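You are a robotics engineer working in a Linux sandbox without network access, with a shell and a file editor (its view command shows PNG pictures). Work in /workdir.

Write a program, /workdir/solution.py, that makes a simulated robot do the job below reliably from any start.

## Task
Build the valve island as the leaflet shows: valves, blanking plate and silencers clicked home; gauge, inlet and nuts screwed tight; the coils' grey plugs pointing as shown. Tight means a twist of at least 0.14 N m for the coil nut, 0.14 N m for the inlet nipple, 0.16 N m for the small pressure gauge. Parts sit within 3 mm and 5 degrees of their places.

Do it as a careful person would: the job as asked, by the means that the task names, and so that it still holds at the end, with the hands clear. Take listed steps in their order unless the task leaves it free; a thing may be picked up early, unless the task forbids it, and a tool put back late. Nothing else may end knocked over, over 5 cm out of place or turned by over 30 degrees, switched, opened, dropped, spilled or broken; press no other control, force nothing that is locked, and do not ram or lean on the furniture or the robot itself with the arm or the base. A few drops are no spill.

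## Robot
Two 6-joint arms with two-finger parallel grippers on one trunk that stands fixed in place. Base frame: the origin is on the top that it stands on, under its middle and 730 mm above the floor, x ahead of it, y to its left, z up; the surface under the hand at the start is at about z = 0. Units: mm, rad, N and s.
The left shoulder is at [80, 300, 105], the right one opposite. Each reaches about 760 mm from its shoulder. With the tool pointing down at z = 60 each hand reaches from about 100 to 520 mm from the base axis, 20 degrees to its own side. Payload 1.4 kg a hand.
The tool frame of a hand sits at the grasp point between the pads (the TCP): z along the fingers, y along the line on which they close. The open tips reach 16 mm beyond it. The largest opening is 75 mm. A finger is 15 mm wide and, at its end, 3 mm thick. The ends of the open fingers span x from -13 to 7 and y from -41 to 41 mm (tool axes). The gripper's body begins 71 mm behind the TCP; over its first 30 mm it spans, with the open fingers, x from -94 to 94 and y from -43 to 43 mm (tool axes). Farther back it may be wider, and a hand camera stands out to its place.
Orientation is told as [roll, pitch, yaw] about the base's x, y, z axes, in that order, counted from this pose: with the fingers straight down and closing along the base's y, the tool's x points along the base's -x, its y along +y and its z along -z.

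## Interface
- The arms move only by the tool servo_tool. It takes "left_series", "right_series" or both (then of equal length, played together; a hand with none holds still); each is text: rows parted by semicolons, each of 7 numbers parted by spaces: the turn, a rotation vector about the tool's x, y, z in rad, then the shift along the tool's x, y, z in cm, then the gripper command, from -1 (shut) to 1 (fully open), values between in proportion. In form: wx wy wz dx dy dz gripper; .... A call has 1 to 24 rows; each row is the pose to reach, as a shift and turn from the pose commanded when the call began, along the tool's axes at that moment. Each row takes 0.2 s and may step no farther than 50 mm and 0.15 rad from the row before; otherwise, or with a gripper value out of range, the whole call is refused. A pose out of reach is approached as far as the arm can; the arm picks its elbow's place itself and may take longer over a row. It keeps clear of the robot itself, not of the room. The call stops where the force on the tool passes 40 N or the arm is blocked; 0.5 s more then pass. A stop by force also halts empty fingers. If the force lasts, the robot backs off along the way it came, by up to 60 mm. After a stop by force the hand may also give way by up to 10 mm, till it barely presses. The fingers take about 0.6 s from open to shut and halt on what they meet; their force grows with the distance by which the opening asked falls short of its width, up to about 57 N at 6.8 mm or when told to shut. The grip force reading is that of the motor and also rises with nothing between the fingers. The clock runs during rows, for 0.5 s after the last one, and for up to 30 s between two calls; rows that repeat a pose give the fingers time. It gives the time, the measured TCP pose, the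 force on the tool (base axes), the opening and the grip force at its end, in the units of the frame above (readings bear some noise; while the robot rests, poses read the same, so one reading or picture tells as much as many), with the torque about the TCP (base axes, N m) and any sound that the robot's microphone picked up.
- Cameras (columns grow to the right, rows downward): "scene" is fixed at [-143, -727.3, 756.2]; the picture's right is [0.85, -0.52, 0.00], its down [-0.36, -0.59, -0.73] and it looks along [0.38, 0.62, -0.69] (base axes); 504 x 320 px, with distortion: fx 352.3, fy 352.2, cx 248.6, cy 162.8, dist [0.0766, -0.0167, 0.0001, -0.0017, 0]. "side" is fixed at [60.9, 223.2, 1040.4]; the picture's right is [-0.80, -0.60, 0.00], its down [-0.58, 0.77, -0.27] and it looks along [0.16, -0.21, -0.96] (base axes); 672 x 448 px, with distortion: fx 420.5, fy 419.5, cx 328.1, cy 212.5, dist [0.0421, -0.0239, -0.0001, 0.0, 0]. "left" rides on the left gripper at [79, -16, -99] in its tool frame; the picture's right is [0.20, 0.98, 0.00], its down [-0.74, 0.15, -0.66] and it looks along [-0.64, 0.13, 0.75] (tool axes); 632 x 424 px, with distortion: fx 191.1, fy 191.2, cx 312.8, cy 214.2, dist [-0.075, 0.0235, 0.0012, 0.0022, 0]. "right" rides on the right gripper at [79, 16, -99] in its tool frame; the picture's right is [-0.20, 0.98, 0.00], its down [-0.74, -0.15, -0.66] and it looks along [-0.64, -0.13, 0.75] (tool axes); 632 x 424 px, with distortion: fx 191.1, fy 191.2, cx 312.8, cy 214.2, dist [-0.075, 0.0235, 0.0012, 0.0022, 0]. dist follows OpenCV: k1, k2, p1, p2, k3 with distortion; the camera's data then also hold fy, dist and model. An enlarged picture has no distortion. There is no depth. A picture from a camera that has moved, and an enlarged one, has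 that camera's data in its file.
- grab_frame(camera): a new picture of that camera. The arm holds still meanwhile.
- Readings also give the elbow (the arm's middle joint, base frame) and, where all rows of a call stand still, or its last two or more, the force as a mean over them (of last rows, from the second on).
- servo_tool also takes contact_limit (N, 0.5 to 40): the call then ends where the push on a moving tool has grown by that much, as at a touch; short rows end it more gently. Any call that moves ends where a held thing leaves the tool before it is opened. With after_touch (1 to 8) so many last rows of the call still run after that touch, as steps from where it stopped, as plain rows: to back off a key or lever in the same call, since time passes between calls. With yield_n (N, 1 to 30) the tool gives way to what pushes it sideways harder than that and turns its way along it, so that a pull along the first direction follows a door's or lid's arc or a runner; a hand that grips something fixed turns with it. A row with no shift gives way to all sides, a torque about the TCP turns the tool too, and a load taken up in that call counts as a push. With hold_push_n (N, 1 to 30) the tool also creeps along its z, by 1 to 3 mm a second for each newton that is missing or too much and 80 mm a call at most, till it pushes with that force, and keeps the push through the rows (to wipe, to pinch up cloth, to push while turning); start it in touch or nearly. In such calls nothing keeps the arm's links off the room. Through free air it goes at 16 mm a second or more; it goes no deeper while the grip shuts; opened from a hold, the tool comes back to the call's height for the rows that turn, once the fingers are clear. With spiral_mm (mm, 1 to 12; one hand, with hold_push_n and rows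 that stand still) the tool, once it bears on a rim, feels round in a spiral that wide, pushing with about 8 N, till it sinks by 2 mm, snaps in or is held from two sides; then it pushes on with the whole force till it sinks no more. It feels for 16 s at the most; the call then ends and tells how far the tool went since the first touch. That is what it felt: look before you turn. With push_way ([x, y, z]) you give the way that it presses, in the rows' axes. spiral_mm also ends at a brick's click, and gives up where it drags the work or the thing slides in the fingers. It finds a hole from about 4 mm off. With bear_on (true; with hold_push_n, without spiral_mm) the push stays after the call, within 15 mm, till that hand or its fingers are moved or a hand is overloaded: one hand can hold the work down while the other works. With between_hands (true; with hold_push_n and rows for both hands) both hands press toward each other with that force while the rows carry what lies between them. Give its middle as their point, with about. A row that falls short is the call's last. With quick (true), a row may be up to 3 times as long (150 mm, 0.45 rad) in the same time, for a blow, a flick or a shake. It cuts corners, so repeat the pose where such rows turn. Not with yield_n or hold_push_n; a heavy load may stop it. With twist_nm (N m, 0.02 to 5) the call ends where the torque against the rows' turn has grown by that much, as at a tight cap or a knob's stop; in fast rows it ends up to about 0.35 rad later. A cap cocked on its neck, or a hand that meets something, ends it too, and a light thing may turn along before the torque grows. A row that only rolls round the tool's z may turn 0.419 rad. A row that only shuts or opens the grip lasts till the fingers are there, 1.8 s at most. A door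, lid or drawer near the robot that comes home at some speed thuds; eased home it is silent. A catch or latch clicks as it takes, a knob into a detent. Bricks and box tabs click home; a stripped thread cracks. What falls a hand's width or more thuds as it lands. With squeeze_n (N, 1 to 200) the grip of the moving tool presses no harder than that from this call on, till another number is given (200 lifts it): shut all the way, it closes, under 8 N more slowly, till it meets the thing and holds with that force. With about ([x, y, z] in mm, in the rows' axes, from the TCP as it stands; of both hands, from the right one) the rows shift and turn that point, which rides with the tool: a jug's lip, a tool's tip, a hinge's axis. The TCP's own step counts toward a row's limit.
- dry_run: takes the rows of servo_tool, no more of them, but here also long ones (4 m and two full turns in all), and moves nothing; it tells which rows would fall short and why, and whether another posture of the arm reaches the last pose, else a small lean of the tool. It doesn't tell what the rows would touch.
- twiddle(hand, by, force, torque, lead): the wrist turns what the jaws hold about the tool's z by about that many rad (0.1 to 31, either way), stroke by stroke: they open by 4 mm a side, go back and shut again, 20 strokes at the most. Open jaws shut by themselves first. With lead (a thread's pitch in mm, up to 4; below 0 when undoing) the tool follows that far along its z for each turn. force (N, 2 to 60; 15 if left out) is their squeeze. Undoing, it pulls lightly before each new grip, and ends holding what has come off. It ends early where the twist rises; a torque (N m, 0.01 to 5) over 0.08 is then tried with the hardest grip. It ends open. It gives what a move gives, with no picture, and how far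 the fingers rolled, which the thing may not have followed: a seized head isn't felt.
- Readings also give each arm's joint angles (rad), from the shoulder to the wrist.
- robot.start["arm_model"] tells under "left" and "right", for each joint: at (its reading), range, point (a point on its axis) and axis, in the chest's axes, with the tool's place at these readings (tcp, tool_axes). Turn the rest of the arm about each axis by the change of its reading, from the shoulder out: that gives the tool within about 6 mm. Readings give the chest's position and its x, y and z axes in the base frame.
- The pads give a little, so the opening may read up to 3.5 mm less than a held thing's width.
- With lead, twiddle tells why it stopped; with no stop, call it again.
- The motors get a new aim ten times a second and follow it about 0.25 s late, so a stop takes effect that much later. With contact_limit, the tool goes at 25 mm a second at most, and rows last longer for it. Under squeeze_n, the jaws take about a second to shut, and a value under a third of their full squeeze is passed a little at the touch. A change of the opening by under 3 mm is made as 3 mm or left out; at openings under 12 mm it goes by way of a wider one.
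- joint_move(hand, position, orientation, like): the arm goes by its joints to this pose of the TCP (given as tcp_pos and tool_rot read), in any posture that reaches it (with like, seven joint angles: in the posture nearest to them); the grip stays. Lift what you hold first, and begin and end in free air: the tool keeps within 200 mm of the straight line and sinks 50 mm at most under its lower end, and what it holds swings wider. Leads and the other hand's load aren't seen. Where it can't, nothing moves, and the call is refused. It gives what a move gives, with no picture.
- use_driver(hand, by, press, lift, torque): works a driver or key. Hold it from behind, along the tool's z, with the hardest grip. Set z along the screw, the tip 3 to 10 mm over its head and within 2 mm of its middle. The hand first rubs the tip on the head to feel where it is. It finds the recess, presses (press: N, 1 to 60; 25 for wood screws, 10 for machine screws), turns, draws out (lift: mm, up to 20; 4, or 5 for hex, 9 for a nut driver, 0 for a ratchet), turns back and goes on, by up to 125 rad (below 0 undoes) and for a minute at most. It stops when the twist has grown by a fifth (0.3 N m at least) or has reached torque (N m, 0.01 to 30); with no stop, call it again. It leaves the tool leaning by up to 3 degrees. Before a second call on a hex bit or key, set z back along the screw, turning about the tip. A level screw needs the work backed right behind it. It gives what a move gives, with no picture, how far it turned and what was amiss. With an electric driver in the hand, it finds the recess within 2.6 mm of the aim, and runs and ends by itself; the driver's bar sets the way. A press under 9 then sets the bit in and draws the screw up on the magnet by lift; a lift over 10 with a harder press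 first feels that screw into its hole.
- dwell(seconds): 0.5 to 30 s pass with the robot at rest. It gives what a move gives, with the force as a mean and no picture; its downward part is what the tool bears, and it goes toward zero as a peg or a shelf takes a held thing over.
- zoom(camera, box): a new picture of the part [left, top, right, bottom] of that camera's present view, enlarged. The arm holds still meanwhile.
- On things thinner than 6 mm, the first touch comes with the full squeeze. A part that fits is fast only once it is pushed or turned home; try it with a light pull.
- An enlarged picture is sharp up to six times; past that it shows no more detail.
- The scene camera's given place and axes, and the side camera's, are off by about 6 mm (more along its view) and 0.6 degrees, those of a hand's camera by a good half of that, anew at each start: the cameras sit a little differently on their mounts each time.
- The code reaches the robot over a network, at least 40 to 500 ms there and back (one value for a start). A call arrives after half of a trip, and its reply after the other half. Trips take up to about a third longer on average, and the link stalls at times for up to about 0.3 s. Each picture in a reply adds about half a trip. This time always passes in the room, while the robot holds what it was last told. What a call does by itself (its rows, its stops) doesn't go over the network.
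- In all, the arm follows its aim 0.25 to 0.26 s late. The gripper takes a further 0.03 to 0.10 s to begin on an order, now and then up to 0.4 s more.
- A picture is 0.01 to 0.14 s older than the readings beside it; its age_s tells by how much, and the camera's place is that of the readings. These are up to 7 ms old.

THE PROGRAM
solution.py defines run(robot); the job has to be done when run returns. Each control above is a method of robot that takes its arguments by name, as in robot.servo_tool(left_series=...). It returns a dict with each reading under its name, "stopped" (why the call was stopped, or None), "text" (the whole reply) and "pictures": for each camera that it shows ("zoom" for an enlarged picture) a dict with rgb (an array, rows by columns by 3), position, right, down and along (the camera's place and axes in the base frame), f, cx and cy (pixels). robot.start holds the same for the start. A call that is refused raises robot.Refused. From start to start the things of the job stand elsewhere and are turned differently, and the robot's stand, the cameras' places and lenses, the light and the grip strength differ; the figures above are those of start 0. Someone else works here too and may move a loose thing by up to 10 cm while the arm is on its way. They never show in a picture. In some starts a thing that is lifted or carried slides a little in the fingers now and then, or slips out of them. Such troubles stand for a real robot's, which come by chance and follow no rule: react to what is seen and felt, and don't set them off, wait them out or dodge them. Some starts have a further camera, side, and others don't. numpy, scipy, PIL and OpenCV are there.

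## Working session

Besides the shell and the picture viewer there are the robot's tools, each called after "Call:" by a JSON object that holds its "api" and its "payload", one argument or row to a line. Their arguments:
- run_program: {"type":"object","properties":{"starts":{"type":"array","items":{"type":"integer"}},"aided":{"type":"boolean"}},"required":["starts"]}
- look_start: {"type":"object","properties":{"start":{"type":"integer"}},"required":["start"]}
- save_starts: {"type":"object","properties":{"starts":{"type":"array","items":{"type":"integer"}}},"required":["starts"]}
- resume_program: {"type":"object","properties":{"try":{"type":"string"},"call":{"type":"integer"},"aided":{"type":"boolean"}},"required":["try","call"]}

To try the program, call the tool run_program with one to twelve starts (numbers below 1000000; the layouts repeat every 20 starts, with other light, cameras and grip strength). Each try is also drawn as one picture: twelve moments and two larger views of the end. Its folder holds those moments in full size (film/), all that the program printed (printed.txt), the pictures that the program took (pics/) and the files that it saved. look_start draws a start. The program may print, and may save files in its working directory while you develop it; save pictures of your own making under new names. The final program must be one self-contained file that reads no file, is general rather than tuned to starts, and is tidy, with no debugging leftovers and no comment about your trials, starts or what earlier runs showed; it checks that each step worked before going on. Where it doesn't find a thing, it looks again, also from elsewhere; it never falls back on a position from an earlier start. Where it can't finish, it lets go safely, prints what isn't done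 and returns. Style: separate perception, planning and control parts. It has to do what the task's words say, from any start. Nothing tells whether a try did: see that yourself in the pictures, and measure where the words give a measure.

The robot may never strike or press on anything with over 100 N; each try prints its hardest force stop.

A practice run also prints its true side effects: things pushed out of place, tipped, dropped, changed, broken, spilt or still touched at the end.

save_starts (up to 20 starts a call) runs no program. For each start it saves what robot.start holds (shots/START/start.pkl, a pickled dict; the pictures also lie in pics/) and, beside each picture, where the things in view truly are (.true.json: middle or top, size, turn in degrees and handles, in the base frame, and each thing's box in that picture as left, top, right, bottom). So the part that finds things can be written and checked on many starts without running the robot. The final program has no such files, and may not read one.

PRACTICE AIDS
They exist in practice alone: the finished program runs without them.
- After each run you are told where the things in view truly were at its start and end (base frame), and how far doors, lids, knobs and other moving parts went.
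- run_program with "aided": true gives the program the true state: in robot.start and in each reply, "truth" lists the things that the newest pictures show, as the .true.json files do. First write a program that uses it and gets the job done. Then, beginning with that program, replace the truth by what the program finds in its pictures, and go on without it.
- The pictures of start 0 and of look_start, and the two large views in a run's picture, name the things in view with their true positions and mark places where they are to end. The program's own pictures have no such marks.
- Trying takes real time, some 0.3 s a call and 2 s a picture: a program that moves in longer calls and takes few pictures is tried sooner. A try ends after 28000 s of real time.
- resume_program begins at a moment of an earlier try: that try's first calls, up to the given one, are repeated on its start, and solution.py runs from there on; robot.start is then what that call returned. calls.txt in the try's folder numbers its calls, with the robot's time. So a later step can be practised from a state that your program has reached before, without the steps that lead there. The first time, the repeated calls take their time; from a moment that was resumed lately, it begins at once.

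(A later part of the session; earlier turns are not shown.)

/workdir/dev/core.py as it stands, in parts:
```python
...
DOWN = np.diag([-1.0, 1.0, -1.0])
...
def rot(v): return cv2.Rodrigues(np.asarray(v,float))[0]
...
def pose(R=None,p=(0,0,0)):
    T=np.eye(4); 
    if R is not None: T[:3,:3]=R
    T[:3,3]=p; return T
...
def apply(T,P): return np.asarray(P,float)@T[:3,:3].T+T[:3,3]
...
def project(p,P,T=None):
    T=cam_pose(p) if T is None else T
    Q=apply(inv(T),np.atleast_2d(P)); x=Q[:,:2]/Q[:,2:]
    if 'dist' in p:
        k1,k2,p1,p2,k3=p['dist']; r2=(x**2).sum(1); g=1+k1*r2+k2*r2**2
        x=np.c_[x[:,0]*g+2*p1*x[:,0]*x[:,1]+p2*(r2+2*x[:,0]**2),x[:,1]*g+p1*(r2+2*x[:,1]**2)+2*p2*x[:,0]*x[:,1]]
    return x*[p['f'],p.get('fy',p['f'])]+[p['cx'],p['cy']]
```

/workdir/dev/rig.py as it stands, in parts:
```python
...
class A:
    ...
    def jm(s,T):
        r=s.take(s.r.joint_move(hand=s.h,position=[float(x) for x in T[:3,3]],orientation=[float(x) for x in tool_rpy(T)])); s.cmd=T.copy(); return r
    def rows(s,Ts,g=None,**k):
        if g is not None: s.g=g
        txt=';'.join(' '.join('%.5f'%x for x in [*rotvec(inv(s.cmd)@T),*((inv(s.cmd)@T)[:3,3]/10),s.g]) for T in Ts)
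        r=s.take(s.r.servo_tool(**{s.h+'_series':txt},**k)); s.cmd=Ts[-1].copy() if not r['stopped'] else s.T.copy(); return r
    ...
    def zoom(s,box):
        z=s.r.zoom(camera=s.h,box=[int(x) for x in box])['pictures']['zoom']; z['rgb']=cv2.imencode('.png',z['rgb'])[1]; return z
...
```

View /workdir/v/a.png

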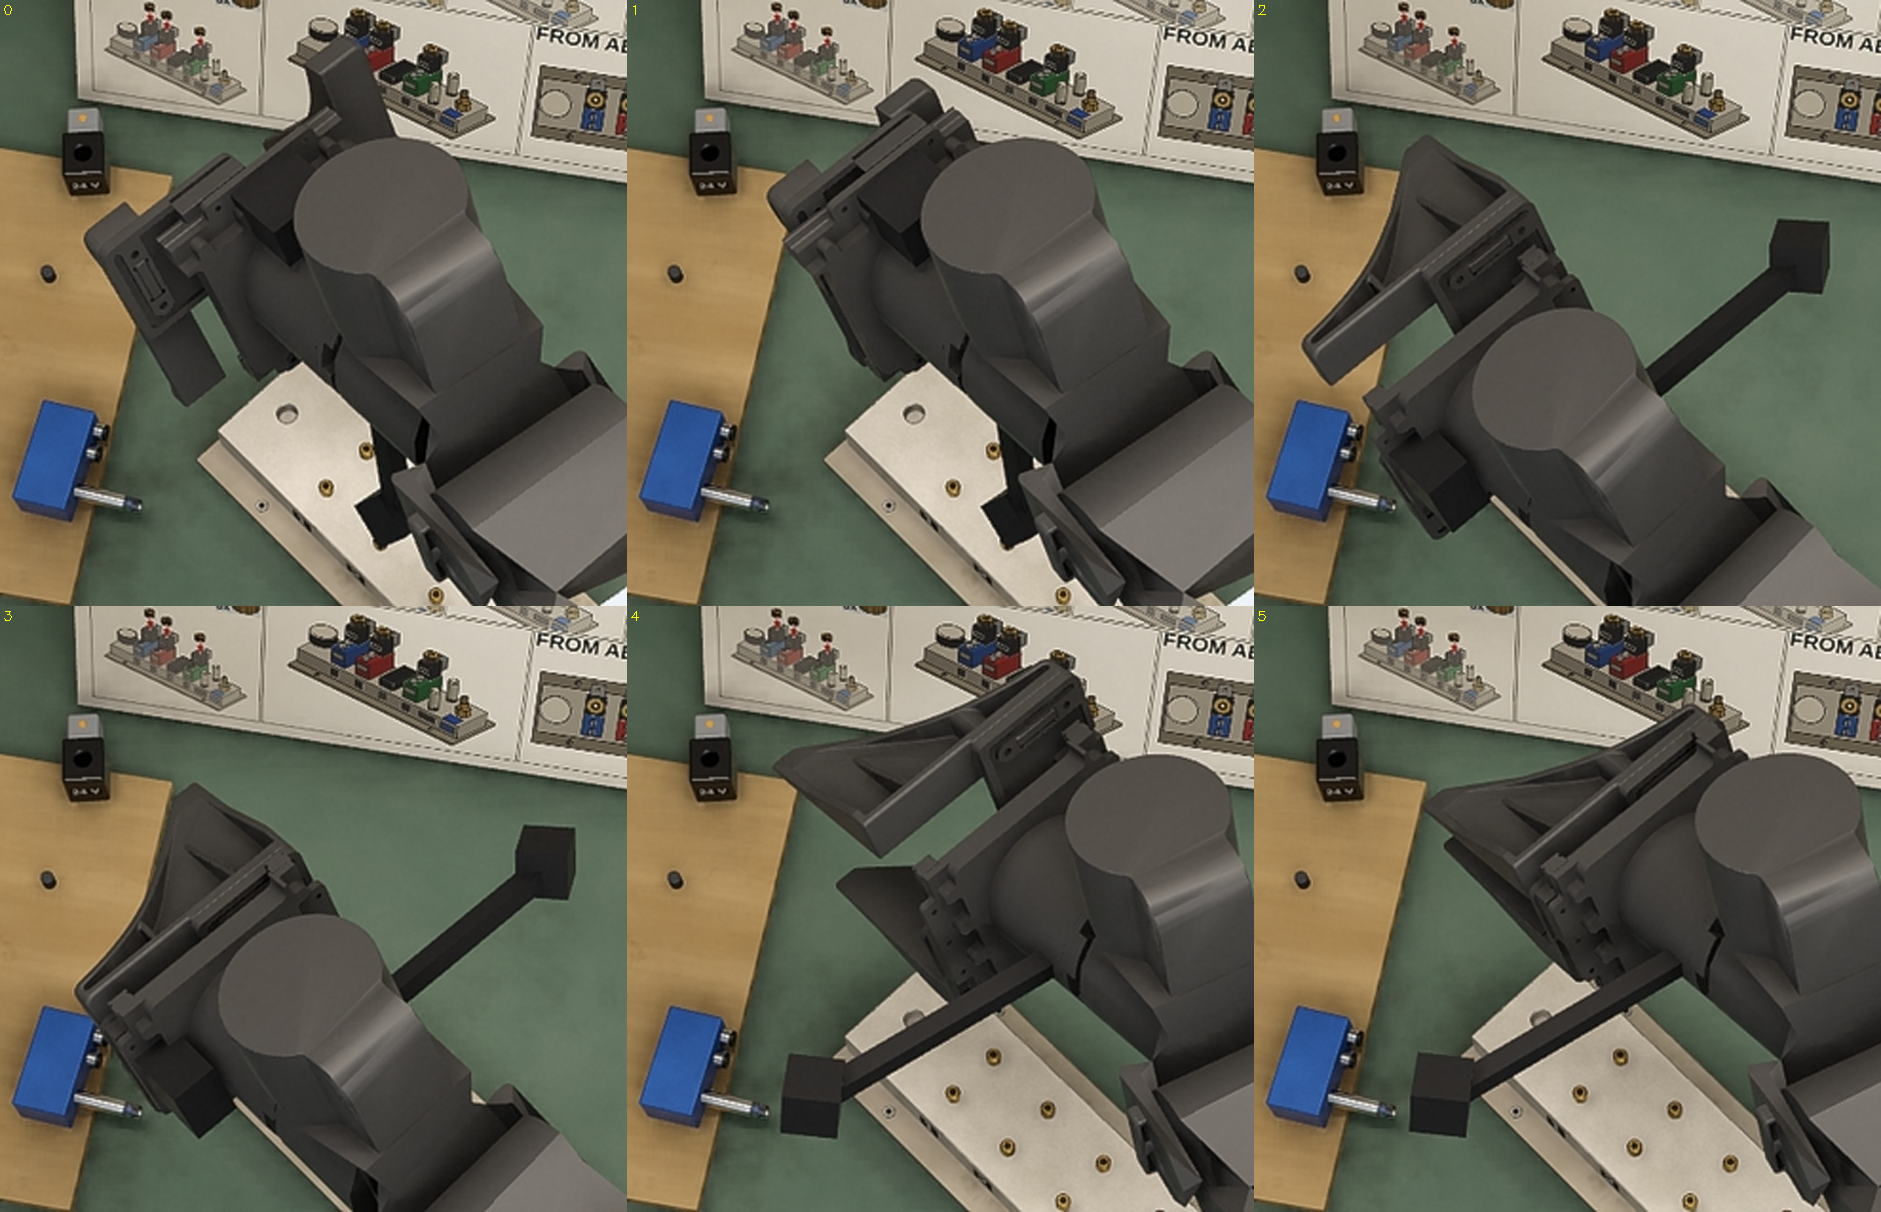

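```bash
cd /workdir
cat > solution.py <<'E'
import sys; sys.path[:0]=['/workdir/dev','/workdir/tools']
from rig import *
def run(robot):
    S=robot.start; pics=[]; arms=[A(robot,'left'),A(robot,'right')]
    for a in arms:
        sg=1 if a.h=='left' else -1
        def P(r,phi,z,roll,tilt=0): return pose(rot([0,0,-sg*phi])@rot([0,-tilt,0])@rot([0,0,roll])@DOWN,[60+r*np.cos(phi),sg*(300-r*np.sin(phi)),z])
        a.jm(P(300,0,155,0))
        for k,T in enumerate([P(320,f,150,1.6) for f in(-.45,0.05,.55,1.0)]+[P(210,f,160,0) for f in(1.1,.5,-.2)]+[P(320,f,150,-1.6) for f in(-.45,.05,.55,1.0)]+[P(330,.75,200,0,.45)]):
            a.jm(T); pics.append(dict(hand=a.h,tag='survey' if k<11 else 'leaf',r=a.last,pic=a.zoom([130,0,490,240] if k<11 else [130,20,490,260])))
        a.jm(P(300,0,155,0))
    if abs(S['pictures']['scene']['position'][0]+9.4)<15 and abs(S['pictures']['scene']['position'][1]+155)<15:
      R=arms[1]
      for roll in(0,np.pi/2,-np.pi/2):
        T=pose(rot([0,0,0.93])@rot([0,-1.97,0])@rot([0,0,roll])@DOWN,[350,30,350])
        R.jm(T)
        for g in(1,-1):
            R.rows([T,T],g)
            p=S['pictures']['scene']; uv=project(p,apply(T,[0,0,-70]))[0]
            z=robot.zoom(camera='scene',box=[int(uv[0]-60),int(uv[1]-60),int(uv[0]+60),int(uv[1]+60)])['pictures']['zoom']; z['rgb']=cv2.imencode('.png',z['rgb'])[1]
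            pics.append(dict(hand='scene',tag='gripper',r=R.last,pic=z))
    pickle.dump(dict(log=pics,start=S),open('parts.pkl','wb'))
E
```

```text
(no output)
```

Call:
{"api": "run_program", "payload": {
  "starts": [40,41,42,43,44,45,46,47,48,19],
  "aided": true
}}

```text
start 40: the program ran to its end; ended at 43 s after 52 calls; force stops 0; side effects: none; picture: runs/009_start40/film.png
truly, at the start (base frame, mm): valve manifold middle [238.0, -82.0, 20.0], turned -2.0 degrees; solenoid coil middle [421.0, 224.0, 23.0], turned -171.0 degrees; solenoid coil middle [364.0, 167.0, 23.0], turned 113.0 degrees; solenoid coil middle [463.0, 109.0, 17.0], turned -57.0 degrees; blue valve middle [285.0, 160.0, 22.0], turned -107.0 degrees; coil nut middle [292.0, -348.0, 15.0], turned 32.0 degrees; red valve middle [228.0, 312.0, 22.0], turned 82.0 degrees; coil nut middle [229.0, -306.0, 15.0], turned 176.0 degrees; green valve middle [270.0, 215.0, 43.0], turned -90.0 degrees; coil nut middle [337.0, -353.0, 15.0], turned 33.0 degrees; blanking plate middle [271.0, -516.0, 17.0], turned -153.0 degrees; silencer middle [395.0, -470.0, 17.0], turned 155.0 degrees; silencer middle [303.0, -441.0, 17.0], turned 134.0 degrees; inlet nipple middle [411.0, -292.0, 12.0], turned 42.0 degrees; small pressure gauge middle [430.0, -415.0, 27.0], turned 97.0 degrees; valve board middle [315.0, 215.0, 10.0], turned -90.0 degrees
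truly, at the end (base frame, mm): valve manifold middle [238.0, -82.0, 20.0], turned -2.0 degrees; solenoid coil middle [421.0, 224.0, 23.0], turned -171.0 degrees; solenoid coil middle [364.0, 167.0, 23.0], turned 113.0 degrees; solenoid coil middle [463.0, 109.0, 17.0], turned -57.0 degrees; blue valve middle [285.0, 160.0, 22.0], turned -107.0 degrees; coil nut middle [292.0, -348.0, 15.0], turned 32.0 degrees; red valve middle [228.0, 312.0, 22.0], turned 82.0 degrees; coil nut middle [229.0, -306.0, 15.0], turned 176.0 degrees; green valve middle [270.0, 215.0, 43.0], turned -90.0 degrees; coil nut middle [337.0, -353.0, 15.0], turned 33.0 degrees; blanking plate middle [271.0, -516.0, 17.0], turned -153.0 degrees; silencer middle [395.0, -470.0, 17.0], turned 155.0 degrees; silencer middle [303.0, -441.0, 17.0], turned 134.0 degrees; inlet nipple middle [411.0, -292.0, 12.0], turned 42.0 degrees; small pressure gauge middle [430.0, -415.0, 27.0], turned 97.0 degrees; valve board middle [315.0, 215.0, 10.0], turned -90.0 degrees

start 41: the program ran to its end; ended at 35 s after 52 calls; force stops 0; side effects: none; picture: runs/009_start41/film.png
truly, at the start (base frame, mm): valve manifold middle [344.0, -73.0, 20.0], turned 175.0 degrees; solenoid coil middle [397.0, 311.0, 23.0], turned -124.0 degrees; solenoid coil middle [441.0, 134.0, 23.0], turned 107.0 degrees; solenoid coil middle [503.0, 363.0, 12.0], turned 4.0 degrees; blue valve middle [343.0, 119.0, 22.0], turned -113.0 degrees; coil nut middle [292.0, -363.0, 15.0], turned 150.0 degrees; red valve middle [256.0, 329.0, 22.0], turned -177.0 degrees; coil nut middle [248.0, -387.0, 15.0], turned -170.0 degrees; green valve middle [320.0, 215.0, 43.0], turned -90.0 degrees; coil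 nut middle [492.0, -461.0, 15.0], turned -103.0 degrees; blanking plate middle [388.0, -282.0, 17.0], turned 42.0 degrees; silencer middle [455.0, -437.0, 17.0], turned -121.0 degrees; silencer middle [480.0, -299.0, 17.0], turned -85.0 degrees; inlet nipple middle [408.0, -520.0, 19.0], turned -150.0 degrees; small pressure gauge middle [478.0, -383.0, 27.0], turned 43.0 degrees; valve board middle [365.0, 215.0, 10.0], turned -90.0 degrees
truly, at the end (base frame, mm): valve manifold middle [344.0, -73.0, 20.0], turned 175.0 degrees; solenoid coil middle [397.0, 311.0, 23.0], turned -124.0 degrees; solenoid coil middle [441.0, 134.0, 23.0], turned 107.0 degrees; solenoid coil middle [503.0, 363.0, 12.0], turned 4.0 degrees; blue valve middle [343.0, 119.0, 22.0], turned -113.0 degrees; coil nut middle [292.0, -363.0, 15.0], turned 150.0 degrees; red valve middle [256.0, 329.0, 22.0], turned -177.0 degrees; coil nut middle [248.0, -387.0, 15.0], turned -170.0 degrees; green valve middle [320.0, 215.0, 43.0], turned -90.0 degrees; coil nut middle [492.0, -461.0, 15.0], turned -103.0 degrees; blanking plate middle [388.0, -282.0, 17.0], turned 42.0 degrees; silencer middle [455.0, -437.0, 17.0], turned -121.0 degrees; silencer middle [480.0, -299.0, 17.0], turned -85.0 degrees; inlet nipple middle [408.0, -520.0, 19.0], turned -150.0 degrees; small pressure gauge middle [478.0, -383.0, 27.0], turned 43.0 degrees; valve board middle [365.0, 215.0, 10.0], turned -90.0 degrees

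start 42: the program ran to its end; ended at 47 s after 52 calls; force stops 0; side effects: none; picture: runs/009_start42/film.png
truly, at the start (base frame, mm): valve manifold middle [242.0, -84.0, 20.0], turned -13.0 degrees; solenoid coil middle [355.0, 152.0, 23.0], turned 124.0 degrees; solenoid coil middle [418.0, 183.0, 23.0], turned -7.0 degrees; solenoid coil middle [453.0, 286.0, 23.0], turned -77.0 degrees; blue valve middle [276.0, 187.0, 43.0], turned -93.0 degrees; coil nut middle [261.0, -279.0, 15.0], turned -179.0 degrees; red valve middle [202.0, 362.0, 22.0], turned 108.0 degrees; coil nut middle [237.0, -242.0, 15.0], turned 162.0 degrees; green valve middle [298.0, 250.0, 22.0], turned -11.0 degrees; coil nut middle [318.0, -306.0, 15.0], turned 37.0 degrees; blanking plate middle [249.0, -471.0, 17.0], turned 85.0 degrees; silencer middle [400.0, -384.0, 17.0], turned -90.0 degrees; silencer middle [341.0, -411.0, 17.0], turned -115.0 degrees; inlet nipple middle [381.0, -476.0, 19.0], turned -155.0 degrees; small pressure gauge middle [317.0, -353.0, 27.0], turned 88.0 degrees; valve board middle [325.0, 254.0, 10.0], turned -93.0 degrees
truly, at the end (base frame, mm): valve manifold middle [242.0, -84.0, 20.0], turned -13.0 degrees; solenoid coil middle [355.0, 152.0, 23.0], turned 124.0 degrees; solenoid coil middle [418.0, 183.0, 23.0], turned -7.0 degrees; solenoid coil middle [453.0, 286.0, 23.0], turned -77.0 degrees; blue valve middle [276.0, 187.0, 43.0], turned -93.0 degrees; coil nut middle [261.0, -279.0, 15.0], turned -179.0 degrees; red valve middle [202.0, 362.0, 22.0], turned 108.0 degrees; coil nut middle [237.0, -242.0, 15.0], turned 162.0 degrees; green valve middle [298.0, 250.0, 22.0], turned -11.0 degrees; coil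 nut middle [318.0, -306.0, 15.0], turned 37.0 degrees; blanking plate middle [249.0, -471.0, 17.0], turned 85.0 degrees; silencer middle [400.0, -384.0, 17.0], turned -90.0 degrees; silencer middle [341.0, -411.0, 17.0], turned -115.0 degrees; inlet nipple middle [381.0, -476.0, 19.0], turned -155.0 degrees; small pressure gauge middle [317.0, -353.0, 27.0], turned 88.0 degrees; valve board middle [325.0, 254.0, 10.0], turned -93.0 degrees

start 43: the program ran to its end; ended at 40 s after 52 calls; force stops 0; side effects: none; picture: runs/009_start43/film.png
truly, at the start (base frame, mm): valve manifold middle [311.0, -5.0, 20.0], turned -102.0 degrees; solenoid coil middle [491.0, 401.0, 23.0], turned -43.0 degrees; solenoid coil middle [423.0, 392.0, 23.0], turned -49.0 degrees; solenoid coil middle [361.0, 437.0, 23.0], turned -118.0 degrees; blue valve middle [326.0, 199.0, 22.0], turned -97.0 degrees; coil nut middle [344.0, -224.0, 15.0], turned -78.0 degrees; red valve middle [281.0, 389.0, 22.0], turned -117.0 degrees; coil nut middle [288.0, -248.0, 15.0], turned 123.0 degrees; green valve middle [318.0, 260.0, 22.0], turned 112.0 degrees; coil nut middle [376.0, -410.0, 15.0], turned -75.0 degrees; blanking plate middle [365.0, -315.0, 17.0], turned 63.0 degrees; silencer middle [451.0, -237.0, 17.0], turned 80.0 degrees; silencer middle [390.0, -216.0, 17.0], turned 89.0 degrees; inlet nipple middle [466.0, -285.0, 19.0], turned 127.0 degrees; small pressure gauge middle [467.0, -390.0, 27.0], turned -11.0 degrees; valve board middle [365.0, 315.0, 10.0], turned -89.0 degrees
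truly, at the end (base frame, mm): valve manifold middle [311.0, -5.0, 20.0], turned -102.0 degrees; solenoid coil middle [491.0, 401.0, 23.0], turned -43.0 degrees; solenoid coil middle [423.0, 392.0, 23.0], turned -49.0 degrees; solenoid coil middle [361.0, 437.0, 23.0], turned -118.0 degrees; blue valve middle [326.0, 199.0, 22.0], turned -97.0 degrees; coil nut middle [344.0, -224.0, 15.0], turned -78.0 degrees; red valve middle [281.0, 389.0, 22.0], turned -117.0 degrees; coil nut middle [288.0, -248.0, 15.0], turned 123.0 degrees; green valve middle [318.0, 260.0, 22.0], turned 112.0 degrees; coil nut middle [376.0, -410.0, 15.0], turned -75.0 degrees; blanking plate middle [365.0, -315.0, 17.0], turned 63.0 degrees; silencer middle [451.0, -237.0, 17.0], turned 80.0 degrees; silencer middle [390.0, -216.0, 17.0], turned 89.0 degrees; inlet nipple middle [466.0, -285.0, 19.0], turned 127.0 degrees; small pressure gauge middle [467.0, -390.0, 27.0], turned -11.0 degrees; fittings board middle [365.0, -305.0, 13.0], turned -90.0 degrees

start 44: the program ran to its end; ended at 42 s after 52 calls; force stops 0; side effects: none; picture: runs/009_start44/film.png
truly, at the start (base frame, mm): valve manifold middle [261.0, 55.0, 20.0], turned 152.0 degrees; solenoid coil middle [287.0, 433.0, 23.0], turned 14.0 degrees; solenoid coil middle [391.0, 376.0, 23.0], turned 80.0 degrees; solenoid coil middle [387.0, 269.0, 23.0], turned 37.0 degrees; blue valve middle [220.0, 245.0, 43.0], turned -90.0 degrees; coil nut middle [189.0, -173.0, 11.0], turned 18.0 degrees; red valve middle [173.0, 410.0, 22.0], turned 139.0 degrees; coil nut middle [239.0, -240.0, 15.0], turned -15.0 degrees; green valve middle [220.0, 315.0, 43.0], turned -90.0 degrees; coil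 nut middle [256.0, -199.0, 15.0], turned -37.0 degrees; blanking plate middle [201.0, -406.0, 17.0], turned -4.0 degrees; silencer middle [296.0, -382.0, 17.0], turned -175.0 degrees; silencer middle [279.0, -334.0, 17.0], turned 152.0 degrees; inlet nipple middle [410.0, -368.0, 12.0], turned 141.0 degrees; small pressure gauge middle [285.0, -438.0, 18.0], turned 166.0 degrees; fittings board middle [265.0, -305.0, 13.0], turned -90.0 degrees
truly, at the end (base frame, mm): valve manifold middle [261.0, 55.0, 20.0], turned 152.0 degrees; solenoid coil middle [287.0, 433.0, 23.0], turned 14.0 degrees; solenoid coil middle [391.0, 376.0, 23.0], turned 80.0 degrees; solenoid coil middle [387.0, 269.0, 23.0], turned 37.0 degrees; blue valve middle [220.0, 245.0, 43.0], turned -90.0 degrees; coil nut middle [189.0, -173.0, 11.0], turned 18.0 degrees; red valve middle [173.0, 410.0, 22.0], turned 139.0 degrees; coil nut middle [239.0, -240.0, 15.0], turned -15.0 degrees; green valve middle [220.0, 315.0, 43.0], turned -90.0 degrees; coil nut middle [256.0, -199.0, 15.0], turned -37.0 degrees; blanking plate middle [201.0, -406.0, 17.0], turned -4.0 degrees; silencer middle [296.0, -382.0, 17.0], turned -175.0 degrees; silencer middle [279.0, -334.0, 17.0], turned 152.0 degrees; inlet nipple middle [410.0, -368.0, 12.0], turned 141.0 degrees; small pressure gauge middle [285.0, -438.0, 18.0], turned 166.0 degrees; fittings board middle [265.0, -305.0, 13.0], turned -90.0 degrees

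start 45: the program ran to its end; ended at 42 s after 52 calls; force stops 0; side effects: none; picture: runs/009_start45/film.png
truly, at the start (base frame, mm): valve manifold middle [246.0, -3.0, 20.0], turned -141.0 degrees; solenoid coil middle [392.0, 214.0, 23.0], turned 46.0 degrees; solenoid coil middle [378.0, 303.0, 23.0], turned 131.0 degrees; solenoid coil middle [310.0, 270.0, 23.0], turned -89.0 degrees; blue valve middle [242.0, 218.0, 22.0], turned -79.0 degrees; coil nut middle [232.0, -222.0, 15.0], turned -90.0 degrees; red valve middle [206.0, 392.0, 22.0], turned -173.0 degrees; green valve middle [234.0, 304.0, 43.0], turned -88.0 degrees; coil nut middle [215.0, -366.0, 15.0], turned -99.0 degrees; blanking plate middle [229.0, -439.0, 15.0], turned 24.0 degrees; silencer middle [369.0, -349.0, 17.0], turned -135.0 degrees; silencer middle [388.0, -390.0, 17.0], turned -1.0 degrees; inlet nipple middle [427.0, -238.0, 10.0], turned -151.0 degrees; small pressure gauge middle [314.0, -122.0, 18.0], turned -112.0 degrees; valve board middle [279.0, 305.0, 10.0], turned -88.0 degrees; fittings board middle [265.0, -305.0, 13.0], turned -90.0 degrees
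truly, at the end (base frame, mm): valve manifold middle [246.0, -3.0, 20.0], turned -141.0 degrees; solenoid coil middle [392.0, 214.0, 23.0], turned 46.0 degrees; solenoid coil middle [378.0, 303.0, 23.0], turned 131.0 degrees; solenoid coil middle [310.0, 270.0, 23.0], turned -89.0 degrees; blue valve middle [242.0, 218.0, 22.0], turned -79.0 degrees; coil nut middle [232.0, -222.0, 15.0], turned -90.0 degrees; red valve middle [206.0, 392.0, 22.0], turned -173.0 degrees; green valve middle [234.0, 304.0, 43.0], turned -88.0 degrees; coil nut middle [215.0, -366.0, 15.0], turned -99.0 degrees; blanking plate middle [229.0, -439.0, 15.0], turned 24.0 degrees; silencer middle [369.0, -349.0, 17.0], turned -135.0 degrees; silencer middle [388.0, -390.0, 17.0], turned -1.0 degrees; inlet nipple middle [427.0, -238.0, 10.0], turned -151.0 degrees; small pressure gauge middle [314.0, -122.0, 18.0], turned -112.0 degrees; valve board middle [279.0, 305.0, 10.0], turned -88.0 degrees; fittings board middle [265.0, -305.0, 13.0], turned -90.0 degrees

start 46: the program ran to its end; ended at 47 s after 52 calls; force stops 0; side effects: none; picture: runs/009_start46/film.png
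truly, at the start (base frame, mm): valve manifold middle [259.0, -1.0, 20.0], turned -170.0 degrees; solenoid coil middle [321.0, 268.0, 23.0], turned -71.0 degrees; solenoid coil middle [341.0, 172.0, 23.0], turned -128.0 degrees; solenoid coil middle [434.0, 161.0, 23.0], turned 84.0 degrees; blue valve middle [270.0, 195.0, 43.0], turned -90.0 degrees; coil nut middle [206.0, -308.0, 15.0], turned 112.0 degrees; red valve middle [277.0, 388.0, 22.0], turned 90.0 degrees; coil nut middle [247.0, -207.0, 6.0], turned -162.0 degrees; green valve middle [235.0, 261.0, 22.0], turned 109.0 degrees; coil nut middle [279.0, -480.0, 15.0], turned -116.0 degrees; blanking plate middle [331.0, -234.0, 13.0], turned -98.0 degrees; silencer middle [315.0, -352.0, 17.0], turned 64.0 degrees; silencer middle [443.0, -358.0, 8.0], turned -18.0 degrees; inlet nipple middle [425.0, -276.0, 19.0], turned 65.0 degrees; small pressure gauge middle [292.0, -414.0, 27.0], turned 53.0 degrees; valve board middle [315.0, 265.0, 10.0], turned -90.0 degrees
truly, at the end (base frame, mm): valve manifold middle [259.0, -1.0, 20.0], turned -170.0 degrees; solenoid coil middle [321.0, 268.0, 23.0], turned -71.0 degrees; solenoid coil middle [341.0, 172.0, 23.0], turned -128.0 degrees; solenoid coil middle [434.0, 161.0, 23.0], turned 84.0 degrees; blue valve middle [270.0, 195.0, 43.0], turned -90.0 degrees; coil nut middle [206.0, -308.0, 15.0], turned 112.0 degrees; red valve middle [277.0, 388.0, 22.0], turned 90.0 degrees; coil nut middle [247.0, -207.0, 6.0], turned -162.0 degrees; green valve middle [235.0, 261.0, 22.0], turned 109.0 degrees; coil nut middle [279.0, -480.0, 15.0], turned -116.0 degrees; blanking plate middle [331.0, -234.0, 13.0], turned -98.0 degrees; silencer middle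 [315.0, -352.0, 17.0], turned 64.0 degrees; silencer middle [443.0, -358.0, 8.0], turned -18.0 degrees; inlet nipple middle [425.0, -276.0, 19.0], turned 65.0 degrees; small pressure gauge middle [292.0, -414.0, 27.0], turned 53.0 degrees; valve board middle [315.0, 265.0, 10.0], turned -90.0 degrees

start 47: the program ran to its end; ended at 34 s after 52 calls; force stops 0; side effects: none; picture: runs/009_start47/film.png
truly, at the start (base frame, mm): valve manifold middle [284.0, 45.0, 20.0], turned -13.0 degrees; solenoid coil middle [438.0, 242.0, 23.0], turned -5.0 degrees; solenoid coil middle [369.0, 482.0, 16.0], turned 76.0 degrees; solenoid coil middle [513.0, 221.0, 12.0], turned -96.0 degrees; blue valve middle [320.0, 245.0, 43.0], turned -90.0 degrees; coil nut middle [310.0, -189.0, 15.0], turned 83.0 degrees; red valve middle [260.0, 438.0, 22.0], turned 116.0 degrees; coil nut middle [310.0, -152.0, 6.0], turned 71.0 degrees; green valve middle [320.0, 315.0, 43.0], turned -90.0 degrees; coil nut middle [339.0, -320.0, 15.0], turned -94.0 degrees; blanking plate middle [331.0, -451.0, 13.0], turned -95.0 degrees; silencer middle [490.0, -306.0, 17.0], turned 177.0 degrees; silencer middle [377.0, -319.0, 17.0], turned 5.0 degrees; inlet nipple middle [386.0, -380.0, 19.0], turned 151.0 degrees; small pressure gauge middle [504.0, -425.0, 18.0], turned 41.0 degrees; fittings board middle [365.0, -305.0, 13.0], turned -90.0 degrees
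truly, at the end (base frame, mm): valve manifold middle [284.0, 45.0, 20.0], turned -13.0 degrees; solenoid coil middle [438.0, 242.0, 23.0], turned -5.0 degrees; solenoid coil middle [369.0, 482.0, 16.0], turned 76.0 degrees; solenoid coil middle [513.0, 221.0, 12.0], turned -96.0 degrees; blue valve middle [320.0, 245.0, 43.0], turned -90.0 degrees; coil nut middle [310.0, -189.0, 15.0], turned 83.0 degrees; red valve middle [260.0, 438.0, 22.0], turned 116.0 degrees; coil nut middle [310.0, -152.0, 6.0], turned 71.0 degrees; green valve middle [320.0, 315.0, 43.0], turned -90.0 degrees; coil nut middle [339.0, -320.0, 15.0], turned -94.0 degrees; blanking plate middle [331.0, -451.0, 13.0], turned -95.0 degrees; silencer middle [490.0, -306.0, 17.0], turned 177.0 degrees; silencer middle [377.0, -319.0, 17.0], turned 5.0 degrees; inlet nipple middle [386.0, -380.0, 19.0], turned 151.0 degrees; small pressure gauge middle [504.0, -425.0, 18.0], turned 41.0 degrees; fittings board middle [365.0, -305.0, 13.0], turned -90.0 degrees

start 48: the program ran to its end; ended at 35 s after 52 calls; force stops 0; side effects: none; picture: runs/009_start48/film.png
truly, at the start (base frame, mm): valve manifold middle [334.0, -33.0, 20.0], turned -3.0 degrees; solenoid coil middle [464.0, 408.0, 23.0], turned -125.0 degrees; solenoid coil middle [348.0, 414.0, 23.0], turned -45.0 degrees; solenoid coil middle [394.0, 228.0, 23.0], turned -175.0 degrees; blue valve middle [296.0, 195.0, 22.0], turned -139.0 degrees; coil nut middle [326.0, -176.0, 11.0], turned 149.0 degrees; red valve middle [259.0, 383.0, 22.0], turned 148.0 degrees; coil nut middle [272.0, -272.0, 15.0], turned 1.0 degrees; green valve middle [290.0, 288.0, 22.0], turned 128.0 degrees; coil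 nut middle [365.0, -297.0, 15.0], turned -112.0 degrees; blanking plate middle [356.0, -423.0, 17.0], turned -161.0 degrees; silencer middle [445.0, -292.0, 17.0], turned 174.0 degrees; silencer middle [541.0, -418.0, 8.0], turned -20.0 degrees; inlet nipple middle [503.0, -232.0, 10.0], turned -157.0 degrees; small pressure gauge middle [473.0, -191.0, 27.0], turned -6.0 degrees; valve board middle [367.0, 299.0, 10.0], turned -88.0 degrees
truly, at the end (base frame, mm): valve manifold middle [334.0, -33.0, 20.0], turned -3.0 degrees; solenoid coil middle [464.0, 408.0, 23.0], turned -125.0 degrees; solenoid coil middle [348.0, 414.0, 23.0], turned -45.0 degrees; solenoid coil middle [394.0, 228.0, 23.0], turned -175.0 degrees; blue valve middle [296.0, 195.0, 22.0], turned -139.0 degrees; coil nut middle [326.0, -176.0, 11.0], turned 149.0 degrees; red valve middle [259.0, 383.0, 22.0], turned 148.0 degrees; coil nut middle [272.0, -272.0, 15.0], turned 1.0 degrees; green valve middle [290.0, 288.0, 22.0], turned 128.0 degrees; coil nut middle [365.0, -297.0, 15.0], turned -112.0 degrees; blanking plate middle [356.0, -423.0, 17.0], turned -161.0 degrees; silencer middle [445.0, -292.0, 17.0], turned 174.0 degrees; silencer middle [541.0, -418.0, 8.0], turned -20.0 degrees; inlet nipple middle [503.0, -232.0, 10.0], turned -157.0 degrees; small pressure gauge middle [473.0, -191.0, 27.0], turned -6.0 degrees; fittings board middle [359.0, -306.0, 13.0], turned -87.0 degrees

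start 19: the program crashed; ended at 37 s after 53 calls; force stops 0; side effects: none; picture: runs/009_start19/film.png
truly, at the start (base frame, mm): valve manifold middle [285.0, -107.0, 20.0], turned -125.0 degrees; solenoid coil middle [495.0, 139.0, 23.0], turned -77.0 degrees; solenoid coil middle [526.0, 305.0, 12.0], turned -55.0 degrees; solenoid coil middle [347.0, 273.0, 23.0], turned -171.0 degrees; blue valve middle [309.0, 94.0, 22.0], turned -104.0 degrees; coil nut middle [284.0, -387.0, 15.0], turned -170.0 degrees; red valve middle [277.0, 293.0, 22.0], turned -18.0 degrees; coil nut middle [268.0, -328.0, 15.0], turned 45.0 degrees; green valve middle [320.0, 215.0, 43.0], turned -90.0 degrees; coil nut middle [443.0, -538.0, 11.0], turned -40.0 degrees; blanking plate middle [474.0, -384.0, 17.0], turned -25.0 degrees; silencer middle [295.0, -500.0, 17.0], turned 88.0 degrees; silencer middle [349.0, -353.0, 17.0], turned -118.0 degrees; inlet nipple middle [390.0, -338.0, 19.0], turned -145.0 degrees; small pressure gauge middle [488.0, -474.0, 27.0], turned 167.0 degrees; valve board middle [365.0, 215.0, 10.0], turned -90.0 degrees
truly, at the end (base frame, mm): valve manifold middle [285.0, -107.0, 20.0], turned -125.0 degrees; solenoid coil middle [495.0, 139.0, 23.0], turned -77.0 degrees; solenoid coil middle [526.0, 305.0, 12.0], turned -55.0 degrees; solenoid coil middle [347.0, 273.0, 23.0], turned -171.0 degrees; blue valve middle [309.0, 94.0, 22.0], turned -104.0 degrees; coil nut middle [284.0, -387.0, 15.0], turned -170.0 degrees; red valve middle [277.0, 293.0, 22.0], turned -18.0 degrees; coil nut middle [268.0, -328.0, 15.0], turned 45.0 degrees; green valve middle [320.0, 215.0, 43.0], turned -90.0 degrees; coil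 nut middle [443.0, -538.0, 11.0], turned -40.0 degrees; blanking plate middle [474.0, -384.0, 17.0], turned -25.0 degrees; silencer middle [295.0, -500.0, 17.0], turned 88.0 degrees; silencer middle [349.0, -353.0, 17.0], turned -118.0 degrees; inlet nipple middle [390.0, -338.0, 19.0], turned -145.0 degrees; small pressure gauge middle [488.0, -474.0, 27.0], turned 167.0 degrees; valve board middle [365.0, 215.0, 10.0], turned -90.0 degrees
Traceback (most recent call last):
  File "solution.py", line 16, in run
    R.jm(T)
    ~~~~^^^
  File "/workdir/dev/rig.py", line 10, in jm
    r=s.take(s.r.joint_move(hand=s.h,position=[float(x) for x in T[:3,3]],orientation=[float(x) for x in tool_rpy(T)])); s.cmd=T.copy(); return r
             ~~~~~~~~~~~~~~^^^^^^^^^^^^^^^^^^^^^^^^^^^^^^^^^^^^^^^^^^^^^^^^^^^^^^^^^^^^^^^^^^^^^^^^^^^^^^^^^^^^^^^^^^^
Refused: it found no way there; nothing moved
```

```bash
cd /workdir; ls; ls dev tools runs; wc -l dev/*.py
```

```text
dev
pics
runs
shots
solution.py
start0
tools
v
dev:
__pycache__
cal_meta.pkl
core.py
fit.py
pl.py
rig.py
starts.pkl
t1.py
t2.py
t3.py
t4.py

runs:
002_start19
003_start19
004_start20
005_start26
005_start32
006_start26
006_start27
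006_start35
007_start26
008_start19
009_start19
009_start40
009_start41
009_start42
009_start43
009_start44
009_start45
009_start46
009_start47
009_start48

tools:
__pycache__
sheet.py
truth.py
   49 dev/core.py
  167 dev/fit.py
    9 dev/pl.py
   20 dev/rig.py
   16 dev/t1.py
   26 dev/t2.py
   37 dev/t3.py
   24 dev/t4.py
  348 total
```

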